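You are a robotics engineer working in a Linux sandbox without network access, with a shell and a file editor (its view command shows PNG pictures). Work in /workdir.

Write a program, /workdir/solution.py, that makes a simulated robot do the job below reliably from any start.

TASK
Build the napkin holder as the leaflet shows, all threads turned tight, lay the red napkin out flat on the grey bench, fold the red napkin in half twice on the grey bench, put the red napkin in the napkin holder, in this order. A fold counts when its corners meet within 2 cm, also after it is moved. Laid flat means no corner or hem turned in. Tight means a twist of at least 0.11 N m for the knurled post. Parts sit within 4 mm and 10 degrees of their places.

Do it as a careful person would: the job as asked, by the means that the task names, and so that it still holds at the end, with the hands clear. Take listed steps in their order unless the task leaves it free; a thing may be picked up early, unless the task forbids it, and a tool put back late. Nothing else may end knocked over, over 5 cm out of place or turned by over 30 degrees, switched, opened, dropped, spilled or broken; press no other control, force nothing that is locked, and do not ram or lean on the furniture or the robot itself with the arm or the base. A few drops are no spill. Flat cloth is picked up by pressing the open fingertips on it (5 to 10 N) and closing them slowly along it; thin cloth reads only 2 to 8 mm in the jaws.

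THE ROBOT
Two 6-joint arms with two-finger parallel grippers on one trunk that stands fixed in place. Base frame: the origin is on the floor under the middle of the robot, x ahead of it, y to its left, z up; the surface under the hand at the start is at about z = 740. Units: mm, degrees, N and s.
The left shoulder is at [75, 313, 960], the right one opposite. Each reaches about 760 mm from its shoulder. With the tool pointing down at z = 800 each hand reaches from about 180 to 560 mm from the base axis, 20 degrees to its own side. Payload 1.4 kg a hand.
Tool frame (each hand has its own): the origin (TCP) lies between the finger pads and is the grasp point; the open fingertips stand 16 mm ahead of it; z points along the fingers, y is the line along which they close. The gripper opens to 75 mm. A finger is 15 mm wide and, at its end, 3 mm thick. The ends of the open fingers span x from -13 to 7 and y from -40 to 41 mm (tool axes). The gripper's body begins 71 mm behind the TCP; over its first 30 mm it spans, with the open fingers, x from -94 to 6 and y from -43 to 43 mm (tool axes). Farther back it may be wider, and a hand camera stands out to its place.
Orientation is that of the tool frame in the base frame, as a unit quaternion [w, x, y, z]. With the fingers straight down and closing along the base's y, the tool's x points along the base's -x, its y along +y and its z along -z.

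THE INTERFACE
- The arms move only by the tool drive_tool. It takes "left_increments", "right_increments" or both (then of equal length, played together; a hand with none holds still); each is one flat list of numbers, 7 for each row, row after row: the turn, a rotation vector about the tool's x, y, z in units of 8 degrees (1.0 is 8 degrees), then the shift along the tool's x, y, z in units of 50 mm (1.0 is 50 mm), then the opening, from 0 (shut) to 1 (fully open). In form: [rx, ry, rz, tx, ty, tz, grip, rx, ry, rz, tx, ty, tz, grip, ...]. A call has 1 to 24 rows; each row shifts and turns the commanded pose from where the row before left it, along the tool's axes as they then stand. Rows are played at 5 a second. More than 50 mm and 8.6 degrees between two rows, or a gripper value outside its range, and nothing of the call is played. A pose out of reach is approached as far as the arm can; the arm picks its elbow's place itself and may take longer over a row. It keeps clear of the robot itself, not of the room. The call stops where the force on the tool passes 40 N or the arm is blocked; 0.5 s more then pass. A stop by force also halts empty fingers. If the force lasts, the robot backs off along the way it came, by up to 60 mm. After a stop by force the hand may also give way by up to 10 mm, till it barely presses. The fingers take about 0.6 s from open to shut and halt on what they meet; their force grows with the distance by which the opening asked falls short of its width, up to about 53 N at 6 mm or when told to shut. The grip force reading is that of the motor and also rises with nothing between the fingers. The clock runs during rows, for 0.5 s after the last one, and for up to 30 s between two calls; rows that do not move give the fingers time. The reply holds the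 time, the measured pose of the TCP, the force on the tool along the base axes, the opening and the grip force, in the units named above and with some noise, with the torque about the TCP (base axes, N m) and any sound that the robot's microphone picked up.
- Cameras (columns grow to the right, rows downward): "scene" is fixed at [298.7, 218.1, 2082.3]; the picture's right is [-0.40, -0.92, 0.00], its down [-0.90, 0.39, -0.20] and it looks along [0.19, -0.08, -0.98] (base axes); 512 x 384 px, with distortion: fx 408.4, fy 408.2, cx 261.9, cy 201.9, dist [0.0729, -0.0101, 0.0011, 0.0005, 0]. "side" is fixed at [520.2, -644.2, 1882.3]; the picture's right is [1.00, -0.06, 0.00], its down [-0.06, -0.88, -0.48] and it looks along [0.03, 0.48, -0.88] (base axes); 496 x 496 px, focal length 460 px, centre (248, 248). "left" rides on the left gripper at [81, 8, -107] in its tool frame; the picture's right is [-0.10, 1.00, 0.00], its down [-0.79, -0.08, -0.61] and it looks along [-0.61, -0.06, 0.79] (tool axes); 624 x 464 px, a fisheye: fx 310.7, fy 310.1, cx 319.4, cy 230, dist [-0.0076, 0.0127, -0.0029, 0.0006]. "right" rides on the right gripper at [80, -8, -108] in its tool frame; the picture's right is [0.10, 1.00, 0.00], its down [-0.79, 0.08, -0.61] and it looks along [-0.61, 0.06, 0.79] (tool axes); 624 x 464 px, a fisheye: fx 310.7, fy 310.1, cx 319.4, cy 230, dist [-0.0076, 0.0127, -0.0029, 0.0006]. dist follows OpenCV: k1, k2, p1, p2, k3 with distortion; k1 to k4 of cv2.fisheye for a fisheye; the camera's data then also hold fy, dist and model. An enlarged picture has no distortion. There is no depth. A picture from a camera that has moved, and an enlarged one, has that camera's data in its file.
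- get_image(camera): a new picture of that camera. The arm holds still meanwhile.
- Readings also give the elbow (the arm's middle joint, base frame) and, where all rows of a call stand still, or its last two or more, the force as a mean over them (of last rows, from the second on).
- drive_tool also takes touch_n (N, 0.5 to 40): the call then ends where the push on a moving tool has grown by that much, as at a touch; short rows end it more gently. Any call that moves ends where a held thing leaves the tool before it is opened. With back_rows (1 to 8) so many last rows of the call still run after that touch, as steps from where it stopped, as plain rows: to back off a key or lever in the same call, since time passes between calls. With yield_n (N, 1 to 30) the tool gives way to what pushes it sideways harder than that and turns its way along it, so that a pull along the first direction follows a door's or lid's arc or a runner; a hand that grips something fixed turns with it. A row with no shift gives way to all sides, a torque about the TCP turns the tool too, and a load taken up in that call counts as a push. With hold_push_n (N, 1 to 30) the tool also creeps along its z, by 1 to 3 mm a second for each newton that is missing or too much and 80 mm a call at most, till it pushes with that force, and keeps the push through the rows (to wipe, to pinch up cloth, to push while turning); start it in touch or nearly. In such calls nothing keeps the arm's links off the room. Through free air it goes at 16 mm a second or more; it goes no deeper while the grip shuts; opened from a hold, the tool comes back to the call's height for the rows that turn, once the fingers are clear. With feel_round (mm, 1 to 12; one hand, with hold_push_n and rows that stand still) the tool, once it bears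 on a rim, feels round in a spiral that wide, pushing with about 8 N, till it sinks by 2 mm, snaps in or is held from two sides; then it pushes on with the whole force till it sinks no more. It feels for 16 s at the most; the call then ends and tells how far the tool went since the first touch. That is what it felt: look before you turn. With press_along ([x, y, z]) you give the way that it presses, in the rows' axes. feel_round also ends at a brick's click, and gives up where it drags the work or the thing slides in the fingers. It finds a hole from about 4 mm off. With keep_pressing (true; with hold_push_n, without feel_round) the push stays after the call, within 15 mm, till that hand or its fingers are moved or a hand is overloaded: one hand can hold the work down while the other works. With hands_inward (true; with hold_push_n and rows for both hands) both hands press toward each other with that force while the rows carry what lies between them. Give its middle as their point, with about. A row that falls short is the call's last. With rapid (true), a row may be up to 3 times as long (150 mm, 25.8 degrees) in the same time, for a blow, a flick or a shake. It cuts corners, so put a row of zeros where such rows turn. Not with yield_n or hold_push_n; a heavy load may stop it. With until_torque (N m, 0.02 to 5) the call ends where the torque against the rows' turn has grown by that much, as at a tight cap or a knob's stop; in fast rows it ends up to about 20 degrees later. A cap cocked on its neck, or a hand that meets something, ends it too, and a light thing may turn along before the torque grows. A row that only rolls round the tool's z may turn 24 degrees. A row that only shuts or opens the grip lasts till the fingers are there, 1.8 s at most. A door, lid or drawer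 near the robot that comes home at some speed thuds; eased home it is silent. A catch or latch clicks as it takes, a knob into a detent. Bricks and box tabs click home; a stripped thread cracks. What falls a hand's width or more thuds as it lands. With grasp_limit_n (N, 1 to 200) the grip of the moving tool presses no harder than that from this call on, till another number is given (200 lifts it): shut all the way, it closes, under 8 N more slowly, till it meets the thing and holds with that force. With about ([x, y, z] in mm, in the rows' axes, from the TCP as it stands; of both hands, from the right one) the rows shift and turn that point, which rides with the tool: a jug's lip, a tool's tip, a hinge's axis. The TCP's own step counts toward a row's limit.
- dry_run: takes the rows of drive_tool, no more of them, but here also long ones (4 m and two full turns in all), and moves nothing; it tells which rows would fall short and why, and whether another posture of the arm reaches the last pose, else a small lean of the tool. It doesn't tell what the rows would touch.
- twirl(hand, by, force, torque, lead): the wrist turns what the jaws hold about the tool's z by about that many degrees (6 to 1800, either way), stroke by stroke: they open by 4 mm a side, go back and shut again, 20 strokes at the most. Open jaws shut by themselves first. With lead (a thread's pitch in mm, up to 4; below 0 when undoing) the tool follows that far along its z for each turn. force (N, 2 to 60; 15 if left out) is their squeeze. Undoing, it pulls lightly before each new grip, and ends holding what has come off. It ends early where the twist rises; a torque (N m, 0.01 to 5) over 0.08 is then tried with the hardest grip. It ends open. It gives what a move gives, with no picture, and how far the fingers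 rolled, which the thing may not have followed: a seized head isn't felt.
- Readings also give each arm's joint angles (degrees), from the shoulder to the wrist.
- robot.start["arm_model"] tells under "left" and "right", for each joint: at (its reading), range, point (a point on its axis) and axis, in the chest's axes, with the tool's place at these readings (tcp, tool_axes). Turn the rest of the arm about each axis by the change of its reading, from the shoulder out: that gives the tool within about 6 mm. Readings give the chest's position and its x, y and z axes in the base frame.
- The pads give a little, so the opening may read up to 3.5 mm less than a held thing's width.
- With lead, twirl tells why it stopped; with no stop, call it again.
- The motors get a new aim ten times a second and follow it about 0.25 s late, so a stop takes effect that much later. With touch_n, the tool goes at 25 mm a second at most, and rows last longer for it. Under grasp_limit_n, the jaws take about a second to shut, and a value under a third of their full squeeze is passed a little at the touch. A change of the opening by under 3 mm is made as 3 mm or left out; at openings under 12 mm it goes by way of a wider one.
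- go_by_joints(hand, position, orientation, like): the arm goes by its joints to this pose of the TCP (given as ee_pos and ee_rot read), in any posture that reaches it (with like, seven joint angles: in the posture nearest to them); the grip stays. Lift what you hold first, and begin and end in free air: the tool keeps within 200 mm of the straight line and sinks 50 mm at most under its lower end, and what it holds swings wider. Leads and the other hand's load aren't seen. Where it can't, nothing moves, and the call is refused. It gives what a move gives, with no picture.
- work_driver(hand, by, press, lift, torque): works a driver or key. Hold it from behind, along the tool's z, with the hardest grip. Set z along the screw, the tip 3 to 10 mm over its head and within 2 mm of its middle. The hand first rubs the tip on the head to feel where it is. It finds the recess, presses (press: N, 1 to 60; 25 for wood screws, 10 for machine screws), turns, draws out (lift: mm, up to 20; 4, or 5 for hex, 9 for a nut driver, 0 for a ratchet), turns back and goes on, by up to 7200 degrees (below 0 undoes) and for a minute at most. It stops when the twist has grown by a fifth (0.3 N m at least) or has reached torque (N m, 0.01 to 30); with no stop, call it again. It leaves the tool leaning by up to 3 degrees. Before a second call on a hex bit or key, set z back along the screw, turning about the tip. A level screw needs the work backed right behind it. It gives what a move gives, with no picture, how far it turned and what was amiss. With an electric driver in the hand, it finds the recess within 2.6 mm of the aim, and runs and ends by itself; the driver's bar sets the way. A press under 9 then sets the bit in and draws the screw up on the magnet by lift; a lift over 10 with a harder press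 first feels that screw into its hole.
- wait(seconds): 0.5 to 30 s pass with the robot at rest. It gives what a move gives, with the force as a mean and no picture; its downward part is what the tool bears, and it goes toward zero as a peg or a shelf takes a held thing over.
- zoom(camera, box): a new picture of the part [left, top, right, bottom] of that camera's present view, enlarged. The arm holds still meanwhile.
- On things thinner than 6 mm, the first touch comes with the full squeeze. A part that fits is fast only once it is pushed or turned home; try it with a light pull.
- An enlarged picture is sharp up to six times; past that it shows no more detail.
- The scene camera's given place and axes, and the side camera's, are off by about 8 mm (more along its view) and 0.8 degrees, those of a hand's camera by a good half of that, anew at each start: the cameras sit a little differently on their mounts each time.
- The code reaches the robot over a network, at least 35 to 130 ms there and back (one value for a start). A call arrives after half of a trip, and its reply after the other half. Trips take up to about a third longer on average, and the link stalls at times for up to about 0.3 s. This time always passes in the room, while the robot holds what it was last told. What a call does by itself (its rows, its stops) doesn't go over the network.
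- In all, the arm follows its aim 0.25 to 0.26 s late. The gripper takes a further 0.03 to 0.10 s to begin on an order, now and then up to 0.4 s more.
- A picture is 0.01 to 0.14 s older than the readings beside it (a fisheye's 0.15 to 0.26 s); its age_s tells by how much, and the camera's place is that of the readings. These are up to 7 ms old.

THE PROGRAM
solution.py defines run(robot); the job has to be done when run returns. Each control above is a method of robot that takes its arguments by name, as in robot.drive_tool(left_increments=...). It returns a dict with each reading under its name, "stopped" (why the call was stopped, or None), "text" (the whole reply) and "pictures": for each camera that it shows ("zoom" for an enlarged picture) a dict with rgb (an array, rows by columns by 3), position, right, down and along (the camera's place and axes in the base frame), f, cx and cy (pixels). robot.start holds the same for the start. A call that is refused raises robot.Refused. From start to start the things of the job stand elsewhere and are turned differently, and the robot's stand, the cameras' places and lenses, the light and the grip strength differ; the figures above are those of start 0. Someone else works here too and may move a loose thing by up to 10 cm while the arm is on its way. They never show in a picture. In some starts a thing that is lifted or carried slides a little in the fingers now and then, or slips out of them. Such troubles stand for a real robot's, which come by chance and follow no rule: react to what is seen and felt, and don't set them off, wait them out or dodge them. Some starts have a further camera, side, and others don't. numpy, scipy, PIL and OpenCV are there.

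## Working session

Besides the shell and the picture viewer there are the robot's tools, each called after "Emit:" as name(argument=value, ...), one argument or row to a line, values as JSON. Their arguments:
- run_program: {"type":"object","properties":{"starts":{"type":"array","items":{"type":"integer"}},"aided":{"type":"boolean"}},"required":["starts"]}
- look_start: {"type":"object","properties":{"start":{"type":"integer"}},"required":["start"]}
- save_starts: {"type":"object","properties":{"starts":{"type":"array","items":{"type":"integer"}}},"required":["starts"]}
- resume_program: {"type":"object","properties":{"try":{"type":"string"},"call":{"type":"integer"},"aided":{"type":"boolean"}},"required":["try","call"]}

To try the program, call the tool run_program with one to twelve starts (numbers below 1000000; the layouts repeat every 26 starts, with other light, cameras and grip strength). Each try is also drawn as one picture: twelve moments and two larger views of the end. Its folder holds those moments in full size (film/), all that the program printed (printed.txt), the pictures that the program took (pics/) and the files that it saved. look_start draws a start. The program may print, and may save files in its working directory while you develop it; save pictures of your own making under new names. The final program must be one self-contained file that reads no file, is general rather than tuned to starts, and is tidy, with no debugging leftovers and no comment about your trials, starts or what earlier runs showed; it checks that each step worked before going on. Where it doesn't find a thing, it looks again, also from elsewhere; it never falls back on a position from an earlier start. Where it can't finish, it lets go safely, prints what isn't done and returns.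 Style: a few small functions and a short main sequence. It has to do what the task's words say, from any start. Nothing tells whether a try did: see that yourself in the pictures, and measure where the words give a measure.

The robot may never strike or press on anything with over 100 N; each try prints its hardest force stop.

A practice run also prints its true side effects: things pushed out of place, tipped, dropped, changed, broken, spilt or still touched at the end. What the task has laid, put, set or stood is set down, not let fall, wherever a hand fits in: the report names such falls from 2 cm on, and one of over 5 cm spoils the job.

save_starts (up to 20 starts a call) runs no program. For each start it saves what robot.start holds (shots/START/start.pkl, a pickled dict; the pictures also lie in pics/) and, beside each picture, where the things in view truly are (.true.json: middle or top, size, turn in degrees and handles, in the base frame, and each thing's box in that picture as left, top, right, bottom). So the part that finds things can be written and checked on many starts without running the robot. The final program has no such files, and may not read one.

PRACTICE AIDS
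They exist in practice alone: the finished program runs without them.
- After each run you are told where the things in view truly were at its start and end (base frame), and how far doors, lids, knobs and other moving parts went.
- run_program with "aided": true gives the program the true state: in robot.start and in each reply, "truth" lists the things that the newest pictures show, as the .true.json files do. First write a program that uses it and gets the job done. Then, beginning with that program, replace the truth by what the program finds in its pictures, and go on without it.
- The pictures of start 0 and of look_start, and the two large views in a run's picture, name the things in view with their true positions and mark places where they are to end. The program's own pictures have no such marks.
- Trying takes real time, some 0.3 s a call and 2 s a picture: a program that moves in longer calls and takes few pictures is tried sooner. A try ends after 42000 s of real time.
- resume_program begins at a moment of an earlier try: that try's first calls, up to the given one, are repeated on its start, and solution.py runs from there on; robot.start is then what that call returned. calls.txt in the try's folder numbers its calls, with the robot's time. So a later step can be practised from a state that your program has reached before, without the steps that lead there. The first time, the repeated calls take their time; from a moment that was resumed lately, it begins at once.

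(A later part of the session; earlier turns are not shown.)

```bash
cd /workdir && python3 - <<'E'
p='src/b_robot.py'; s=open(p).read()
s=s.replace('''        self.scene_pose = View(robot.start["pictures"]["scene"]).pose
''','''        self.scene_pose = View(robot.start["pictures"]["scene"]).pose
        self.heard = ""
''')
s=s.replace('''        self.reply = reply
        return reply
''','''        self.reply = reply
        self.heard += reply.get("heard") or ""
        return reply
''')
s=s.replace('''JOINT_STIFFNESS = np.array([1.2, 1.2, 1.2, 0.3, 0.2, 0.2])  # N m per degree
''','''JOINT_STIFFNESS = np.array([1.2, 1.2, 1.2, 0.3, 0.2, 0.2])  # N m per degree
FLEX = 0.35  # mm per N by which the arm bends beyond its motors
''')
open(p,'w').write(s)

p='src/e_parts.py'; s=open(p).read()
s=s.replace('''    solids = [Solid(box((-2, 2), (-35, 35), (0, 40)), "teal")]
''','''    solids = [Solid((box((-1, 1), (-34, 34), (1, 39))[:, None] + unit(box(*[(-1, 0, 1)] * 3))).reshape(-1, 3), "teal")]
''')
s=s.replace('''    skin = np.concatenate([np.linspace(*np.split(s.points, 2), 12) for s in kind.solids]).reshape(-1, 3)
''','''    skin = np.concatenate([np.linspace(*np.split(s.points, 2), 12) for s in kind.solids]).reshape(-1, 3)
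''')
a=s.index("def measure("); b=s.index("def place_holder(")
s=s[:a]+'''def match(room, part, near, mm, degrees, axes=np.eye(4)):
    """How well a picture shows a part near its pose, which is doubtful by so much along and about the axes; and the pose that fits best."""
    middle, chance = pose(part.middle, axes), np.random.default_rng(0)
    camera = [near.tool, near.hand.mount] if near.hand else [near.pose]
    hiding, reach = screens(room, near, camera, part), 2 * np.max(mm) * near.focal[0] / norm(part.middle - at(near.pose))
    whole = len(Sight(near, camera, [part.pose], part.kind.solids).contour(4.0)[0])
    best = (0.0, part.pose)
    for attempt in range(8):
        guess = Unknown(middle, mm, degrees)
        guess.step = chance.normal(0, 0.6 * (attempt > 1), 6)
        sight = Sight(near, camera, [guess, inv(middle) @ part.pose], part.kind.solids, hiding)
        share = fit([sight], [guess], np.geomspace(np.clip(reach / (3 if attempt else 1), 6, 90), 2, 10))
        share *= min(1, sight.expected / max(40, 0.2 * whole))
        if share > best[0]:
            best, _t = (share, resolve(sight.body)), sight
        if best[0] > 0.8 or (attempt > 1 and best[0] < 0.3):
            break
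    trace(_t if best[0] else sight, f"{part.kind.name} {best[0]:.2f} a{attempt}")
    return best


def measure(room, part, view, mm, degrees, axes=np.eye(4)):
    """Correct a part's pose from a picture; tells whether it was seen."""
    share, found = match(room, part, enlarge(room, view, part, 2 * np.max(mm) + 3), mm, degrees, axes)
    if share > 0.62:
        part.pose = found
        print("      ", truth_of(room, part))
    return share > 0.62


def spot(room, part, view, whole):
    """Look for a loose part in a picture, which is all or a piece of the whole; tells whether it was seen."""
    last, best = part.pose, (0.65, None)
    for guess in spots(room, part, view):
        part.pose = bedded(room, part.kind, guess)
        near = enlarge(room, whole, part, 13)
        for flip in (0, 180):
            part.pose = bedded(room, part.kind, guess @ turn(guess[2, :3], flip) if abs(guess[2, 2]) > 0.6 else pose(part.middle) @ turn(Z, flip) @ pose(-part.middle) @ part.pose)
            best = max(best, match(room, part, near, (4, 4, 2), (5, 5, 10)), key=lambda option: option[0])
        if best[0] > 0.8:
            break
    part.pose = last if best[1] is None else bedded(room, part.kind, best[1])
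    return best[1] is not None


def search(room, part):
    """Find a loose part: first round where it was, then all over the bench, last with the hands' cameras."""
    rig, last = room.rig, room.board if part.pose is None else part.pose
    park(room, *rig.hands)
    if part.on_board and measure(room, part, rig.overview(), (4, 4, 1), (2, 2, 3)):
        part.pose = last
        return
    part.on_board, part.pose = False, None
    for by_hand, centre in itertools.product((False, True), [at(last), *carry(room.bench, box((-200, 160), (380, 0, -380), (0,)))]):
        if by_hand:
            view = whole = look_at(room, rig.left if centre[1] > 0 else rig.right, centre * [1, 1, 0] + BENCH_Z * Z, 330)
        else:
            whole = rig.overview()
            view = rig.zoom(whole, centre * [1, 1, 0] + box((-250, 250), (-250, 250), (BENCH_Z,)))
        if spot(room, part, view, whole):
            return
    raise Failed(f"a {part.kind.name} is nowhere to be seen")


'''+s[b:]
s=s.replace('''            part.pose = bedded(room, part.kind, guess @ turn(guess[2, :3], flip) if abs(guess[2, 2]) > 0.6 else pose(part.middle) @ turn(Z, flip) @ pose(-part.middle) @ part.pose)
''','''            part.pose = bedded(room, part.kind, pose(part.middle) @ turn(Z, flip) @ pose(-part.middle) @ part.pose)
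''')
open(p,'w').write(s)

p='src/f_assemble.py'; s=open(p).read()
s=s.replace('''        seen = measure(room, part, hand.picture(), (6, 6, 3), 8)
        if not seen:
''','''        view = hand.picture()
        seen = measure(room, part, view, (6, 6, 3), 8)
        if not seen and (part.on_board or not spot(room, part, view, view)):
''')
a=s.index("def push_in("); b=s.index("def strokes(")
s=s[:a]+'''def push_in(room, part, seat, depth):
    """Lower the held part into its seat, trying round about till its foot gets down to `depth`; returns the aim that holds it there."""
    hand, kind = room.rig.right, part.kind
    probes = [(0, 0, 0)] + [(0, y, 0) for y in (3, -3, 6, -6, 9, -9) if kind is PLATE]
    for probe in probes + [radius * turn(Z, a)[:3, 0] for radius in (1.8, 3.5) for a in range(0, 360, 60)]:
        above = moved(seat @ pose(probe) @ inv(hand.grasp), (kind.mouth + 2.5) * Z)
        hand.go(above)
        hand.settle(above, 0.5)
        down = moved(hand.aim, -(kind.mouth + 1) * Z)
        hand.follow(hand.line(down, 4) + [hand.pushing(down, -3 * Z, at(hand.grasp))] * 2)
        height = part.pose[2, 3] - seat[2, 3] + FLEX * max(0, hand.force[2])
        print("   push", kind.name, probe, untwist(inv(seat) @ part.pose), hand.force, round(height, 1), truth_of(room, part))
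        if height < depth or "snap" in room.rig.heard:
            return moved(down, (at(seat @ pose(probe)) - at(part.pose)) * [0.7, 0.7, 0])
        hand.go(moved(down, (kind.mouth + 3) * Z))
        if hand.width < 1:
            break
    hand.go(moved(above, 40 * Z))
    raise Lost(f"a {kind.name} does not go into its seat")


'''+s[b:]
s=s.replace("down = push_in(room, part, seat, 5.5)","down = push_in(room, part, seat, 7.5)")
s=s.replace("SCREW_SQUEEZE if turned < 1500 else 200","SCREW_SQUEEZE if turned < 1200 else 200")
s=s.replace('''        if not tight:
            hand.follow(stroke[3:], until_torque=0.2)
        turned +=''','''        hand.follow([stroke[3]] * 2) if tight else hand.follow(stroke[3:], until_torque=0.2)
        turned +=''')
s=s.replace('''    if not tight:
        raise Failed("a post does not get tight")
''','''    if not tight:
        raise Failed("a post does not get tight")
    return True
''')
a=s.index("def press_home("); b=s.index("# ---------------------------------------------------------------- building the holder")
s=s[:a]+'''def click_in(room, part, seat):
    """Press a rail down, rocking it a little, till it snaps in."""
    hand = room.rig.right
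    down = push_in(room, part, seat, 6.0)
    for force in range(8, 61, 6):
        if "snap" in room.rig.heard or hand.force[2] > 32:
            break
        rocking = [moved(down, 2.5 * turn(Z, a)[:3, 0]) for a in (0, 90, 180, 270)] + [down] * 2
        hand.follow([hand.pushing(p, -force * Z, at(hand.grasp)) for p in rocking])
        print("   press", force, untwist(inv(seat) @ part.pose), hand.force, room.rig.heard)
    hand.go(moved(down, -2 * Z), 20)
    if "snap" not in room.rig.heard:
        hand.nudge(60 * Z, 10)
        raise Lost("a rail does not snap in")
    release(room, hand)
    return True


def slot_in(room, part, seat):
    """Stand the name plate in its slot; tells whether it is seen to sit right."""
    hand = room.rig.right
    hand.go(push_in(room, part, seat, 6.0))
    release(room, hand)
    part.pose = seat
    look_at(room, hand, part.middle, 190, along=room.holder[:3, :3] @ (0, -1, -1.2), lowest=830)
    holder, seen = sight_seat(room, part)
    off = inv(holder @ part.seat) @ part.pose
    print("   seated", seen, carry(off, part.kind.middle) - part.kind.middle, np.degrees(np.arccos(min(1, off[2, 2]))), truth_of(room, part))
    if not seen:
        raise Lost("the name plate is not in its slot")
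    return norm(carry(off, part.kind.middle) - part.kind.middle) < 3.5 and abs(off[2, 1]) < np.sin(np.radians(5))


'''+s[b:]
s=s.replace('''        seat = over_seat(room, part)
        (screw_on if part.kind is POST else press_home)(room, part, seat)
        if not seated(room, part, seat):
            raise Lost(f"a {part.kind.name} is not in its seat")
        part.fast, part.pose = True, room.holder @ part.seat
''','''        room.rig.heard = ""
        part.fast = {POST: screw_on, RAIL: click_in, PLATE: slot_in}[part.kind](room, part, over_seat(room, part))
        place_holder(room, room.holder)
''')
s=s.replace('''    place = Unknown(middle, (2, 0.5 if hand.part else 2, 2), (3, 4, 3))
''','''    place = Unknown(middle, (2, 0.5, 2), (3, 4, 3)) if hand.part else Unknown(middle, 4, 6)
''')
open(p,'w').write(s)
p='dev/devtail.py'; s=open(p).read()
s=s.replace("""    return f"err {part.middle - t['centre'] - room.off} tilt""","""    return f"err {part.middle - t['centre'] - getattr(room, 'off', 0)} tilt""").replace("norm(t['centre'] + room.off - part.middle)","norm(t['centre'] - part.middle)")
open(p,'w').write(s)
E
python3 build.py tests/common.py tests/asm1.py && python3 -c "import solution" && rm -f log.txt
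```

```text
(no output)
```

Emit:
run_program(
  starts=[9,4,2,13],
  aided=true,
)

```text
start 9: the program ran to its end; ended at 586 s after 498 calls; force stops 0; side effects: none; picture: runs/050_start9/film.png
truly, at the start (base frame, mm): napkin holder middle [418.0, -387.0, 752.0], turned 17.0 degrees; name plate middle [310.0, 366.0, 769.0], turned -106.0 degrees; wire rail middle [496.0, 350.0, 778.0], turned -106.0 degrees; knurled post middle [395.0, 349.0, 760.0], turned 24.0 degrees; wire rail middle [477.0, 283.0, 778.0], turned -106.0 degrees; knurled post middle [515.0, 385.0, 758.0], turned 97.0 degrees; red napkin middle [368.0, 50.0, 757.0], its own corners [[406.0, 94.0, 740.0], [479.0, 15.0, 749.0], [350.0, -19.0, 741.0], [227.0, 154.0, 742.0]], 30% lying open; grey bench top [548.0, -20.0, 740.0], turned -90.0 degrees; napkin holder top [418.0, -387.0, 752.0], turned 17.0 degrees; rail board middle [433.0, 331.0, 755.0], turned -106.0 degrees
truly, at the end (base frame, mm): napkin holder middle [418.0, -385.0, 752.0], turned 17.0 degrees; name plate middle [456.0, -509.0, 772.0], turned 17.0 degrees; wire rail middle [293.0, -423.0, 782.0], turned -163.0 degrees; knurled post middle [437.0, -243.0, 780.0], turned 98.0 degrees; wire rail middle [542.0, -346.0, 782.0], turned 17.0 degrees; knurled post middle [322.0, -278.0, 780.0], turned 159.0 degrees; red napkin middle [368.0, 50.0, 757.0], its own corners [[406.0, 94.0, 740.0], [479.0, 15.0, 749.0], [350.0, -19.0, 741.0], [227.0, 154.0, 742.0]], 30% lying open; grey bench top [548.0, -20.0, 740.0], turned -90.0 degrees; napkin holder top [418.0, -385.0, 752.0], turned 17.0 degrees; rail board middle [433.0, 331.0, 755.0], turned -106.0 degrees
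built 498

start 4: the program ran to its end; ended at 60 s after 71 calls; force stops 0; side effects: none; picture: runs/050_start4/film.png
truly, at the start (base frame, mm): napkin holder middle [493.0, -431.0, 752.0], turned -65.0 degrees; name plate middle [315.0, 323.0, 769.0], turned -82.0 degrees; wire rail middle [492.0, 382.0, 778.0], turned -82.0 degrees; knurled post middle [305.0, 249.0, 757.0], turned -168.0 degrees; wire rail middle [501.0, 313.0, 778.0], turned -82.0 degrees; knurled post middle [445.0, 208.0, 751.0], turned -136.0 degrees; red napkin middle [421.0, -10.0, 756.0], its own corners [[456.0, 13.0, 741.0], [494.0, -91.0, 741.0], [396.0, -113.0, 741.0], [346.0, 128.0, 741.0]], 27% lying open; grey bench top [598.0, -70.0, 740.0], turned -90.0 degrees; napkin holder top [493.0, -431.0, 752.0], turned -65.0 degrees; rail board middle [442.0, 340.0, 755.0], turned -82.0 degrees
truly, at the end (base frame, mm): napkin holder middle [493.0, -431.0, 752.0], turned -65.0 degrees; name plate middle [315.0, 323.0, 769.0], turned -82.0 degrees; wire rail middle [492.0, 382.0, 778.0], turned -82.0 degrees; knurled post middle [305.0, 249.0, 757.0], turned -168.0 degrees; wire rail middle [501.0, 313.0, 778.0], turned -82.0 degrees; knurled post middle [445.0, 208.0, 751.0], turned -136.0 degrees; red napkin middle [421.0, -10.0, 756.0], its own corners [[456.0, 13.0, 741.0], [494.0, -91.0, 741.0], [396.0, -113.0, 741.0], [346.0, 128.0, 741.0]], 27% lying open; grey bench top [598.0, -70.0, 740.0], turned -90.0 degrees; napkin holder top [493.0, -431.0, 752.0], turned -65.0 degrees; leaflet middle [827.0, -387.0, 873.0], turned -87.0 degrees; rail board middle [442.0, 340.0, 755.0], turned -82.0 degrees; teal t-shirt middle [832.0, 100.0, 781.0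], its own corners (two of the hem, then the upper outer ends) [[788.0, -36.0, 742.0], [813.0, 100.0, 741.0], [909.0, 14.0, 743.0], [753.0, 30.0, 741.0]], the middle of its top edge [841.0, 239.0, 749.0], 13% lying open
EXC Failed('a post is nowhere to be seen') ['run:2122', 'run:2215', 'build_holder:1769', 'search:1271']

start 2: the program ran to its end; ended at 245 s after 178 calls; force stops 0; side effects: nh post0 is still touched; picture: runs/050_start2/film.png
truly, at the start (base frame, mm): napkin holder middle [501.0, -301.0, 752.0], turned -152.0 degrees; name plate middle [334.0, 392.0, 769.0], turned -69.0 degrees; wire rail middle [491.0, 491.0, 778.0], turned -69.0 degrees; knurled post middle [388.0, 492.0, 757.0], turned -115.0 degrees; wire rail middle [517.0, 426.0, 778.0], turned -69.0 degrees; knurled post middle [673.0, 387.0, 751.0], turned 4.0 degrees; red napkin middle [492.0, 147.0, 760.0], its own corners [[519.0, 202.0, 741.0], [597.0, 111.0, 741.0], [521.0, 47.0, 741.0], [347.0, 227.0, 741.0]], 24% lying open; grey bench top [648.0, 80.0, 740.0], turned -90.0 degrees; napkin holder top [501.0, -301.0, 752.0], turned -152.0 degrees; rail board middle [453.0, 439.0, 755.0], turned -69.0 degrees
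truly, at the end (base frame, mm): napkin holder middle [434.0, -303.0, 752.0], turned -152.0 degrees; name plate middle [334.0, 392.0, 769.0], turned -69.0 degrees; wire rail middle [492.0, 491.0, 778.0], turned -69.0 degrees; knurled post middle [547.0, -391.0, 783.0], turned 121.0 degrees; wire rail middle [517.0, 426.0, 778.0], turned -69.0 degrees; knurled post middle [673.0, 387.0, 751.0], turned 4.0 degrees; red napkin middle [492.0, 147.0, 760.0], its own corners [[519.0, 202.0, 741.0], [597.0, 111.0, 741.0], [521.0, 47.0, 741.0], [347.0, 227.0, 741.0]], 24% lying open; grey bench top [648.0, 80.0, 740.0], turned -90.0 degrees; napkin holder top [434.0, -303.0, 752.0], turned -152.0 degrees; rail board middle [453.0, 439.0, 755.0], turned -69.0 degrees; leaflet middle [884.0, -216.0, 873.0], turned -79.0 degrees
EXC Failed('the right hand cannot reach [ 539. -391.  804.]') ['screw_on:1629', 'follow:532', 'drive:601', 'rows:523']

start 13: the program ran to its end; ended at 162 s after 124 calls; force stops 0; side effects: none; picture: runs/050_start13/film.png
truly, at the start (base frame, mm): napkin holder middle [520.0, -267.0, 752.0], turned 100.0 degrees; name plate middle [360.0, 339.0, 769.0], turned -75.0 degrees; wire rail middle [527.0, 421.0, 778.0], turned -75.0 degrees; knurled post middle [559.0, 469.0, 758.0], turned 120.0 degrees; wire rail middle [545.0, 354.0, 778.0], turned -75.0 degrees; knurled post middle [415.0, 379.0, 760.0], turned 112.0 degrees; red napkin middle [511.0, 86.0, 758.0], its own corners [[548.0, 121.0, 741.0], [614.0, 32.0, 744.0], [482.0, 15.0, 741.0], [401.0, 209.0, 741.0]], 28% lying open; grey bench top [648.0, 30.0, 740.0], turned -90.0 degrees; napkin holder top [520.0, -267.0, 752.0], turned 100.0 degrees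; rail board middle [483.0, 373.0, 755.0], turned -75.0 degrees
truly, at the end (base frame, mm): napkin holder middle [520.0, -267.0, 752.0], turned 100.0 degrees; name plate middle [360.0, 339.0, 769.0], turned -75.0 degrees; wire rail middle [527.0, 421.0, 778.0], turned -75.0 degrees; knurled post middle [559.0, 469.0, 758.0], turned 120.0 degrees; wire rail middle [545.0, 354.0, 778.0], turned -75.0 degrees; knurled post middle [415.0, 379.0, 760.0], turned 112.0 degrees; red napkin middle [511.0, 86.0, 758.0], its own corners [[548.0, 121.0, 741.0], [614.0, 32.0, 744.0], [482.0, 15.0, 741.0], [401.0, 209.0, 741.0]], 28% lying open; grey bench top [648.0, 30.0, 740.0], turned -90.0 degrees; napkin holder top [520.0, -267.0, 752.0], turned 100.0 degrees; leaflet middle [867.0, -292.0, 873.0], turned -99.0 degrees; teal t-shirt middle [882.0, 200.0, 781.0], its own corners (two of the hem, then the upper outer ends) [[838.0, 64.0, 742.0], [863.0, 200.0, 741.0], [959.0, 114.0, 743.0], [803.0, 130.0, 741.0]], the middle of its top edge [891.0, 339.0, 749.0], 13% lying open; rail board middle [483.0, 373.0, 755.0], turned -75.0 degrees
EXC Failed('a post is nowhere to be seen') ['run:2122', 'run:2215', 'build_holder:1769', 'search:1271']
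```

```bash
cd /workdir
grep "^   t[0-9]" runs/050_start4/log.txt | head -6 | tr '\n' ';'; echo; grep "^   t[0-9]" runs/050_start13/log.txt | sed -n '19,27p' | tr '\n' ';'; echo; grep -v "checkpoint\|^   t[0-9]" runs/050_start2/log.txt | head -30 | cut -c1-150; dev/t.sh 4 400 050_start4 0-3 050_start13 20-27
```

```text
   t0 post 0.89 a0;   t1 post 0.61 a7;   t2 post 0.54 a7;   t3 post 0.39 a7;   t4 post 0.43 a7;   t5 post 0.43 a7;
   t18 holder 0.99;   t19 board 0.98;   t20 post 0.43 a7;   t21 post 0.43 a7;   t22 post 0.43 a7;   t23 post 0.40 a7;   t24 post 0.24 a2;   t25 post 0.30 a2;   t26 post 0.42 a7;
   drag [131. -81.  32.] [-65.   0.   0.]
   drag [-130.9   76.9   31.5] [-50.   0.   0.]
   pick left 7.999930962089039 348 29.6
       err [-5.5  2.5 -1.4] tilt 100/101
   pick left 7.570630718508336 755 29.6
       err [-4.5  2.4  1.4] tilt 102/100
   meeting 32.149481642330144 0
       err [-0.4 -2.1  5.2] tilt 48/48
       err [-0.9 -2.3  2.6] tilt 48/48
       err [-0.2 -3.9  3.6] tilt 47/47
       err [ 3.1 -6.2 -0.5] tilt 1/1
   push post (0, 0, 0) [ 1.2 -3.5  9.2 -0.7 -0.   0. ] [ 4.4 -0.6  4.7] 10.8 err [ 3.9 -2.7 -1.9] tilt 0/1
   push post [1.8 0.  0. ] [ 1.  -2.9  9.3 -0.7  0.1 -0.1] [ 6.6 -1.7  6.5] 11.5 err [ 3.4 -3.9 -1.9] tilt 0/1
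   push post [0.9 1.6 0. ] [ 2.2 -0.3  1.8 -0.3 -0.3  0.3] [ 3.4 -1.1  1.8] 2.4 err [ 3.8 -4.5 -1.3] tilt 1/0
Traceback (most recent call last):
  File "solution.py", line 2122, in run
    try: f(_Log(robot))
         ~^^^^^^^^^^^^^
  File "solution.py", line 2215, in run
    build_holder(room)
    ~~~~~~~~~~~~^^^^^^
  File "solution.py", line 1773, in build_holder
    fit_step(room, part)
    ~~~~~~~~^^^^^^^^^^^^
  File "solution.py", line 1761, in fit_step
    part.fast = {POST: screw_on, RAIL: click_in, PLATE: slot_in}[part.kind](room, part, over_seat(room, part))
                ~~~~~~~~~~~~~~~~~~~~~~~~~~~~~~~~~~~~~~~~~~~~~~~~~~~~~~~~~~~^^^^^^^^^^^^^^^^^^^^^^^^^^^^^^^^^^^
  File "solution.py", line 1629, in screw_on
    hand.follow([down, *stroke[now:]])
    ~~~~~~~~~~~^^^^^^^^^^^^^^^^^^^^^^^
```

View /workdir/a.png

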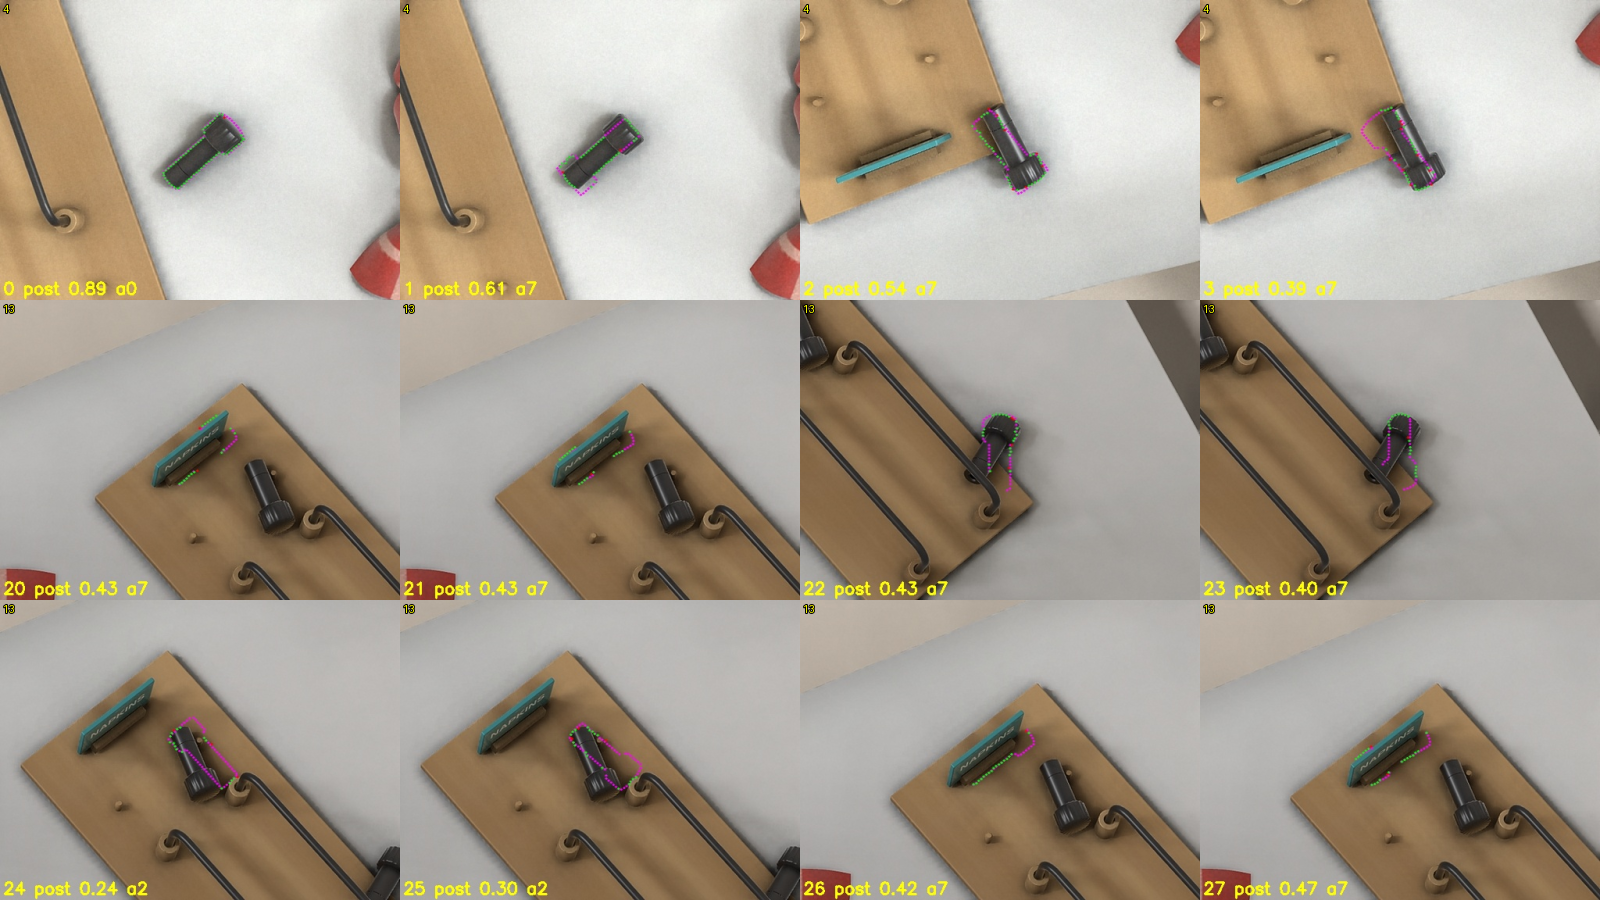

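```bash
cd /workdir && python3 - <<'E'
p='src/e_parts.py'; s=open(p).read()
a=s.index("def template("); b=s.index("def bedded(")
s=s[:a]+'''def template(kind, lying, ray, cell):
    """Weights that are positive on a part's outline as seen along a ray, and negative just round it."""
    span = int((np.ptp(kind.points, axis=0).max() / 2 + 30) / cell)
    mask = np.zeros((2 * span + 1,) * 2, np.uint8)
    for solid in kind.solids:
        points = carry(lying, solid.points)
        flat = points[:, :2] - np.outer(points[:, 2] - 10, ray[:2] / ray[2])
        cv2.fillConvexPoly(mask, cv2.convexHull(np.int32(16 * (flat[:, ::-1] / cell + span))), 1, shift=4)
    band = cv2.dilate(mask, disc(7 / cell)) - mask
    return np.float32(mask / mask.sum() - band / band.sum())


def likeness(room, plan, look):
    """For each cell of a plan, from 0 to 1, how much it looks like a teal or a dark grey thing."""
    logs = plan.logs - room.grey
    red, yellow = logs[..., 0] - logs[..., 1], logs[..., 1] - logs[..., 2]
    if look == "teal":
        return np.clip(-red / 0.25, 0, 1)
    dark = np.clip(-3 * logs.mean(-1) - 1.3, 0, 1) * np.clip(2.2 - 8 * np.hypot(red, yellow), 0, 1)
    return cv2.morphologyEx(np.float32(dark), cv2.MORPH_CLOSE, disc(3 / plan.cell))


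def spots(room, part, view):
    """The likeliest poses of a part that lies loose in a picture, and how well each fits."""
    kind, plan = part.kind, bench_plan(room, view, BENCH_Z + 12, 1.5)
    known = [place_balls(p.pose, p.balls) for p in room.parts if p is not part and p.pose is not None and p.kind.look == kind.look]
    known.append(place_balls(room.holder, np.c_[SLOT_MARK, np.full(len(SLOT_MARK), 10)]))
    known += [place_balls(view.tool, hand_balls(view.width))] if view.hand else []
    score = np.float32(np.where(shaded(plan, view, np.concatenate(known)), 0.3, likeness(room, plan, kind.look)) * plan.seen)
    ways = [(turn(Z, yaw) @ rest, 0.7 if i else 1) for i, rest in enumerate(kind.rests) for yaw in range(0, 1 if i else 360, 6)]
    ray = unit(plan.points[plan.seen].mean(0) - at(view.pose))
    best, which = np.zeros(score.shape), np.zeros(score.shape, int)
    for i, (lying, weight) in enumerate(ways):
        fits = weight * cv2.filter2D(score, -1, template(kind, lying, ray, plan.cell), borderType=cv2.BORDER_CONSTANT)
        best, which = np.maximum(best, fits), np.where(fits > best, i, which)
    found = []
    for cell in sorted(map(tuple, np.argwhere((best == ndimage.maximum_filter(best, 21)) & (best > 0.3))), key=lambda cell: -best[cell])[:3]:
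        guess = flat_pose(*plan.place(cell), 0) @ ways[which[cell]][0]
        rise = carry(bedded(room, kind, guess), kind.middle)[2] - carry(guess, kind.middle)[2]
        found.append((best[cell], bedded(room, kind, moved(guess, rise * ray / ray[2]))))
    return found


'''+s[b:]
open(p,'w').write(s)
E
python3 build.py; cat > dev/spots.py <<'E'
from layouts import *
import glob
ims=[]
for run in sys.argv[1:]:
    i=int(run.split('start')[1]); c=calls(run); room=true_room(i%26) if False else Room(type('R',(),{'start':c[0][2]})())
    d=pickle.load(open(f'/workdir/cache/{i}.pkl','rb')); room.bench,room.holder,room.board,room.rig.scene_pose=d['room']; list_parts(room)
    last=None
    for n,a,r in c:
        if n=='drive_tool': room.rig.update(r)
        if n=='get_image' and a['camera']=='scene': last=View(r['pictures']['scene']); last.pose=room.rig.scene_pose
        if n=='zoom' and a['camera']=='scene' and a['box'][2]-a['box'][0]>190 and abs(at(room.rig.left.pose)[1]-470)<30:
            v=View(r['pictures']['zoom']); v.pose=room.rig.scene_pose
            if norm(v.project(at(room.board))-v.size/2)>40: continue
            plan=bench_plan(room,last,BENCH_Z,5.0); room.grey=np.median(plan.logs[plan.seen],0)
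            S=spots(room,room.parts[0],v); im=v.rgb.copy()
            for sc,g in S:
                for u in v.pixels(Sight(v,[v.pose],[g],POST.solids).contour(3.0)[0]): cv2.circle(im,tuple(int(x*16) for x in u),10,(0,255,0),-1,cv2.LINE_AA,4)
                cv2.putText(im,'%.2f'%sc,tuple(int(x) for x in v.project(at(g))+12),0,.5,(255,0,0),1)
            ims.append(im); break
mont(ims,'/workdir/a.png',3,1.2)
E
cd dev && python3 spots.py 050_start4 050_start13 050_start2 050_start9 049_start7 049_start4
```

```text
(no output)
```

View /workdir/a.png

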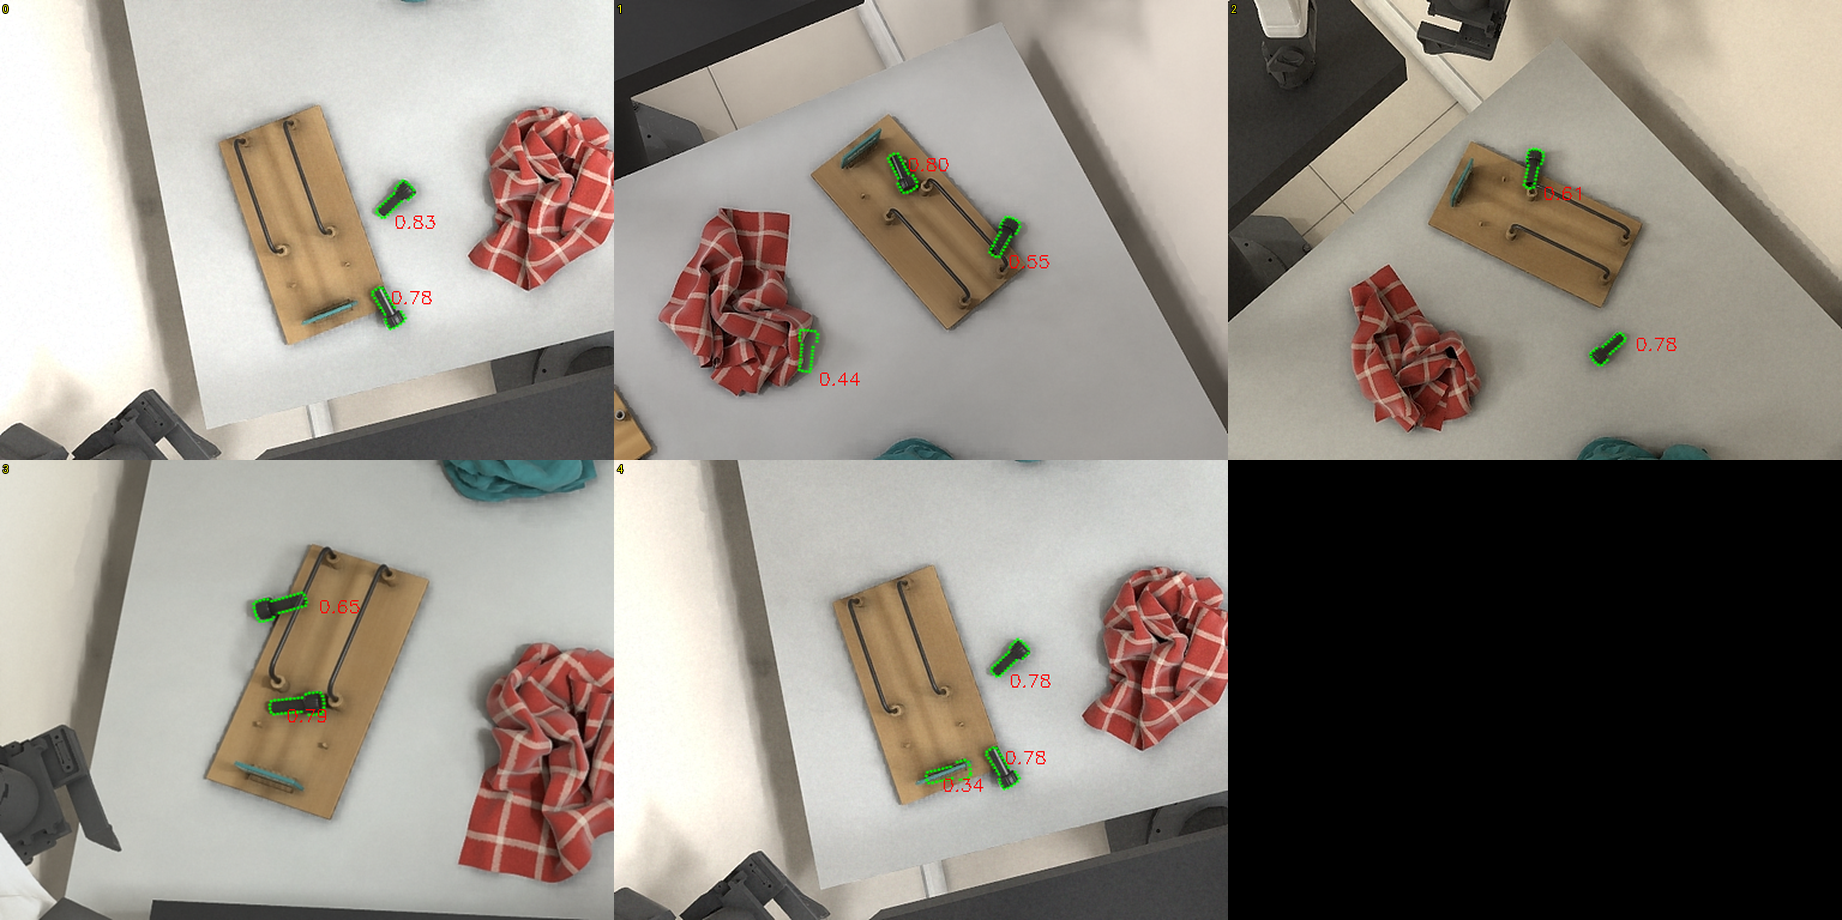

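```bash
cd /workdir && python3 - <<'E'
import sys; sys.path.insert(0,'/workdir/dev')
from util import *
c=calls('050_start2'); on=0
for i,(n,a,r) in enumerate(c):
    if n=='drive_tool' and 'right_increments' in a and r['right_ee_pos'][2]<800 and i<130:
        t=[(t['centre'],t['yaw']) for t in r.get('truth',[]) if t['name'] in('napkin holder',) and 'centre' in t]
        print(i,len(a['right_increments'])//7,r['right_ee_pos'],r.get('right_grip_width'),r['right_wrist_force'],t,(r['stopped'] or '')[:60])
E
```

```text
74 1 [348.0, -290.8, 797.8] 32.0 [0.3, -0.5, 0.9] [([501.0, -301.0, 752.0], -152.0)] 
75 1 [346.9, -291.0, 795.2] 32.0 [-0.2, 1.0, 0.8] [([501.0, -301.0, 752.0], -152.0)] 
76 3 [346.6, -291.4, 769.1] 32.0 [-0.1, 0.6, 1.8] [([501.0, -301.0, 752.0], -152.0)] 
77 1 [346.0, -290.9, 768.5] 32.0 [-1.2, -0.3, 1.1] [([501.0, -301.0, 752.0], -152.0)] 
78 1 [346.1, -290.9, 768.5] 32.0 [-0.7, -0.5, 1.0] [([501.0, -301.0, 752.0], -152.0)] 
79 1 [347.6, -290.0, 768.6] 32.0 [2.8, -0.9, -1.2] [([501.0, -301.0, 752.0], -152.0)] 
80 1 [347.4, -292.1, 768.6] 32.0 [-0.4, -0.2, 1.0] [([501.0, -301.0, 752.0], -152.0)] 
81 2 [347.6, -292.3, 768.5] 13.0 [-0.3, -0.2, -0.1] [([501.0, -301.0, 752.0], -152.0)] 
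82 6 [323.2, -290.7, 771.0] 13.0 [6.2, -0.3, 1.5] [([481.0, -302.0, 752.0], -152.0)] 
83 1 [317.8, -291.8, 771.0] 13.0 [5.4, 0.2, 0.3] [([475.0, -302.0, 752.0], -152.0)] 
84 1 [317.7, -292.0, 770.9] 13.0 [4.2, -0.2, 0.2] [([475.0, -302.0, 752.0], -152.0)] 
85 1 [320.8, -292.8, 771.3] 13.0 [3.7, 1.1, 1.1] [([475.0, -302.0, 752.0], -152.0)] 
86 2 [319.5, -292.6, 771.7] 29.1 [-0.7, 0.0, -0.1] [([475.0, -302.0, 752.0], -152.0)] 
93 3 [628.5, -305.4, 784.5] 32.0 [-6.4, -1.0, 1.6] [([475.0, -302.0, 752.0], -152.0)] 
94 1 [629.2, -305.9, 779.8] 32.0 [-4.6, -0.4, 0.6] [([475.0, -302.0, 752.0], -152.0)] 
95 1 [632.1, -305.9, 780.3] 32.0 [9.9, 1.5, -1.1] [([475.0, -302.0, 752.0], -152.0)] 
96 1 [631.3, -305.5, 778.9] 32.0 [4.2, 0.5, 0.9] [([475.0, -302.0, 752.0], -152.0)] 
97 1 [630.1, -305.8, 778.9] 32.0 [1.4, -0.1, -0.5] [([475.0, -302.0, 752.0], -152.0)] 
98 2 [628.6, -306.6, 779.2] 13.5 [-1.7, 0.6, -0.1] [([476.0, -302.0, 752.0], -152.0)] 
99 5 [595.2, -303.6, 781.4] 13.8 [5.9, 0.3, -2.8] [([448.0, -303.0, 753.0], -152.0)] 
100 1 [582.2, -304.7, 778.1] 13.8 [-3.9, -1.9, -0.8] [([436.0, -304.0, 752.0], -152.0)] 
101 1 [583.2, -306.1, 779.8] 13.5 [11.7, 2.1, -2.4] [([434.0, -304.0, 752.0], -152.0)] 
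102 1 [582.7, -306.7, 778.6] 13.5 [-2.3, -0.2, 0.8] [([434.0, -304.0, 752.0], -152.0)] 
103 2 [582.6, -306.3, 778.7] 29.6 [-1.3, -0.5, 0.4] [([434.0, -304.0, 752.0], -152.0)] 
```

```bash
cd /workdir && python3 - <<'E'
import sys; sys.path.insert(0,'/workdir/dev')
from util import *
c=calls('050_start2')
for i in (81,82,83,84):
    r=c[i][2]; print(i,np.round(c[i][1]['right_increments'][:7],2),r['time'],r['right_joint angles'],r['text'].split('chest axes')[1][50:], r['text'].split('time:')[0])
E
```

```text
81 [-0. -0.  0. -0. -0. -0.  0.] 130.8 [1.9, 27.2, 0.0, 123.3, 25.2, 91.2, 2.7] 0]] 
82 [-0.   -0.    0.    0.22 -0.   -0.01  0.  ] 132.6 [2.4, 17.1, 0.0, 138.1, 12.4, 91.5, 2.8] 0]] 
83 [ 0.02 -0.03 -0.03 -0.02 -0.04 -0.04  0.  ] 133.4 [2.4, 16.8, 0.0, 138.5, 13.2, 91.6, 2.4] 0.0, 1.0]] 
84 [-0. -0.  0.  0.  0.  0.  0.] 134.2 [2.3, 16.8, 0.0, 138.5, 13.2, 91.6, 2.4] 0.0, 1.0]] 
```

```bash
cd /workdir && python3 - <<'E'
p='src/b_robot.py'; s=open(p).read()
s=s.replace("def corrected(self, goal, gain=0.8):","def corrected(self, goal, gain=0.8, most=18.0):").replace("apart(aim, goal)[0] < 18 else goal","apart(aim, goal)[0] < most else goal")
open(p,'w').write(s)

p='src/f_assemble.py'; s=open(p).read()
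s=s.replace('''        goal = moved(hand.pose, by)
        hand.nudge(by, 12)
        hand.settle(goal, 4, 2)
''','''        for goal in hand.line(moved(hand.pose, by), 20, hand.pose) + [moved(hand.pose, by)]:
            hand.go(hand.corrected(goal, 0.9, 70), 12)
''')
s=s.replace("and workable(room, holder, 10):","and workable(room, holder, 22):")
s=s.replace("if not workable(room, room.holder, 0):","if not workable(room, room.holder, 0 if part.pose is None or right.part or left.part else 6):")
s=s.replace("if not workable(room, room.holder, 0 if part.pose is None or right.part or left.part else 6):","if not workable(room, room.holder, -4 if right.part or left.part else 4):")
s=s.replace('''    inward = unit(at(room.holder) - at(room.holder @ part.seat)) @ -tools[:, :3, 0].T
    unwound = (kind is POST) * np.minimum(0, 30 - hand.joints(tools)[:, 5])
    turned = part.seat @ kind.turns[np.argmax(np.minimum(slack, 8) + inward + 0.1 * unwound)]
''','''    if kind is POST:
        first = strokes(hand, room.holder @ part.seat)[1]
        liking = -np.array([apart(tool, first)[1] for tool in tools]) / 10
    else:
        liking = unit(at(room.holder) - at(room.holder @ part.seat)) @ -tools[:, :3, 0].T
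    turned = part.seat @ kind.turns[np.argmax(np.minimum(slack, 6) + liking)]
''')
s=s.replace('''def strokes(hand, top):
    """The longest run of poses in which the hand can roll round a post's head."""
    rolls = np.array([top @ turn(Z, a) for a in np.arange(0, 720, 7.5)])
''','''def strokes(hand, seat):
    """The longest run of poses in which the hand can roll round the head of a post on its seat."""
    rolls = np.array([seat @ shift(z=54) @ DOWN @ turn(Z, a) for a in np.arange(0, 720, 7.5)])
''')
s=s.replace("stroke = strokes(hand, seat @ shift(z=54) @ DOWN)","stroke = strokes(hand, seat)")
s=s.replace("strokes(hand, holder @ part.seat @ shift(z=54) @ DOWN)","strokes(hand, holder @ part.seat)")
s=s.replace('''    now = np.argmin([apart(hand.aim, t)[1] for t in stroke])
    hand.part, turned, tight = None, 7.5 * (len(stroke) - 1 - now), False
    hand.follow([down, *stroke[now:]])
    while not tight and turned < 2400:
        hand.jaws(head + 11)
        now = np.argmin([apart(hand.aim, t)[1] for t in stroke])
        hand.follow([*stroke[now::-3], stroke[0]], rapid=True)
''','''    hand.go(down)
    hand.part, turned, tight = None, 0, False
    while not tight and turned < 2400:
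        now = np.argmin([apart(hand.aim, t)[1] for t in stroke])
        if turned == 0 and now < len(stroke) - 4 and apart(hand.aim, stroke[now])[1] < 10:
            hand.follow(stroke[now:])
            turned, now = 7.5 * (len(stroke) - now), len(stroke) - 1
        hand.jaws(head + 11)
        hand.follow([*stroke[now::-3], stroke[0]], rapid=True) if apart(hand.aim, stroke[now])[1] < 10 else travel(room, hand, stroke[0])
''')
open(p,'w').write(s)

p='src/e_parts.py'; s=open(p).read()
a=s.index("def spot("); b=s.index("def search(")
s=s[:a]+'''def spot(room, part, view, whole):
    """Look for a loose part in a picture, which is all or a piece of the whole; tells whether it was seen."""
    last, best = part.pose, (1.1, None)
    for likely, part.pose in spots(room, part, view):
        share, found = match(room, part, enlarge(room, whole, part, 13), (2, 2, 2), (5, 5, 6))
        best = max(best, (likely + share, bedded(room, part.kind, found if share > 0.62 else part.pose)), key=lambda option: option[0])
        if best[0] > 1.3:
            break
    part.pose = last if best[1] is None else best[1]
    return best[1] is not None


'''+s[b:]
open(p,'w').write(s)
E
python3 build.py tests/common.py tests/asm1.py && grep -n "hand.follow(\[\*stroke\|hand.follow(\[stroke\[3\]\]" src/f_assemble.py; grep -v "checkpoint\|^   t[0-9]\|stroke\|  err" runs/050_start9/log.txt | cut -c1-150
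```

```text
346:        hand.follow([*stroke[now::-3], stroke[0]], rapid=True) if apart(hand.aim, stroke[now])[1] < 10 else travel(room, hand, stroke[0])
354:        hand.follow([stroke[3]] * 2) if tight else hand.follow(stroke[3:], until_torque=0.2)
   pick left 7.9595318322887465 348 29.6
   pick left 5.552558124566251 348 29.6
   meeting 35.43510931210109 0
   push post (0, 0, 0) [ 0.6 -0.1  2.5  0.  -0.1 -0.1] [-3.  -0.8  6.1] 4.6 err [-1.7 -3.5  0. ] tilt 1/0
   [110 stopped] stopped in row 4 (right hand): the torque grew by the amount asked; the commanded pose is now the measured one
   pick left 6.375218274029853 756 29.6
   pick left 5.699912045656892 756 23.6
   meeting 33.94481412055432 3
   push post (0, 0, 0) [-0.7 -1.   3.5 -0.4  0.1 -0.2] [-0.4  0.   5. ] 5.3 err [-1.8 -2.8  0.3] tilt 1/0
   pick left 7.87938523141828 72 20
   pick left 7.800830417710328 72 20
   meeting 23.510340265008494 68
   push rail (0, 0, 0) [-1.4  0.1 -1.  -0.   0.5 -0.2] [0.3 0.1 1.4] -0.5 err [-0.2 -4.4 -2.5] tilt 1/1
   press 8 [-1.6  1.  -3.   0.2  0.4 -0.1] [-1.2  0.6  6.1] 
   [291 heard] snap
   press 14 [-2.3  2.4 -7.1  0.3 -0.   0.1] [-1.8  0.6 11.9] snap
   pick left 7.87938523141828 72 20
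   pick left 7.8158675519942005 72 20
   meeting 23.41575716911334 58
   push rail (0, 0, 0) [-0.5  2.  -0.1 -0.1 -0.  -0.2] [-0.4  4.4  2.7] 0.8 err [-1.9 -5.3 -1.5] tilt 0/1
   [356 heard] snap
   press 8 [-0.8  2.5 -2.2  0.3 -0.1  0.1] [ 0.9 -0.8  3.2] snap
   pick left 7.41421360704973 61 18
   pick left 7.2286739929398465 61 18
   meeting 26.835368701457885 23
   push name plate (0, 0, 0) [-0.5  1.2  5.7 -0.   0.1 -0.2] [-1.8  2.2  3.4] 6.9 err [-0.  -5.8 -0.9] tilt 1/3
   push name plate (0, 3, 0) [-0.9  1.7  6.3 -0.4  0.3 -0.1] [ 0.5 -0.6  5.1] 8.1 err [ 0.5 -5.3 -0.3] tilt 1/2
   push name plate (0, -3, 0) [-0.6 -2.5  4.9  0.3 -0.1  0. ] [-0.6  1.4  6.4] 7.2 err [ 0.7 -4.9 -0.7] tilt 1/3
   push name plate (0, 6, 0) [-1.5  5.8  6.  -0.1  0.  -0. ] [-0.8  1.1  4.9] 7.8 err [-0.2 -6.2 -0.6] tilt 1/3
   push name plate (0, -6, 0) [ 1.2 -4.9 -2.6  0.5 -0.1  0. ] [-1.2  0.2  2.1] -1.9 err [ 1.4 -4.5 -0.2] tilt 1/3
   seated True [1.7 3.5 2.2] 1.3567883159857514 err [-2.4 -5.6  3.6] tilt 2/0
   pick right 1.4551437213280378 5 18
   pick right 7.785217053111587 5 18
   push name plate (0, 0, 0) [-0.2  0.8  1.   0.  -0.  -0.2] [-1.8  0.4  4.4] 2.6 err [-1.9 -6.6  2. ] tilt 0/0
   seated True [-0.1 -0.6  1.4] 0.5921913259407495 err [-1.6 -7.2  3.1] tilt 0/0
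built 498
```

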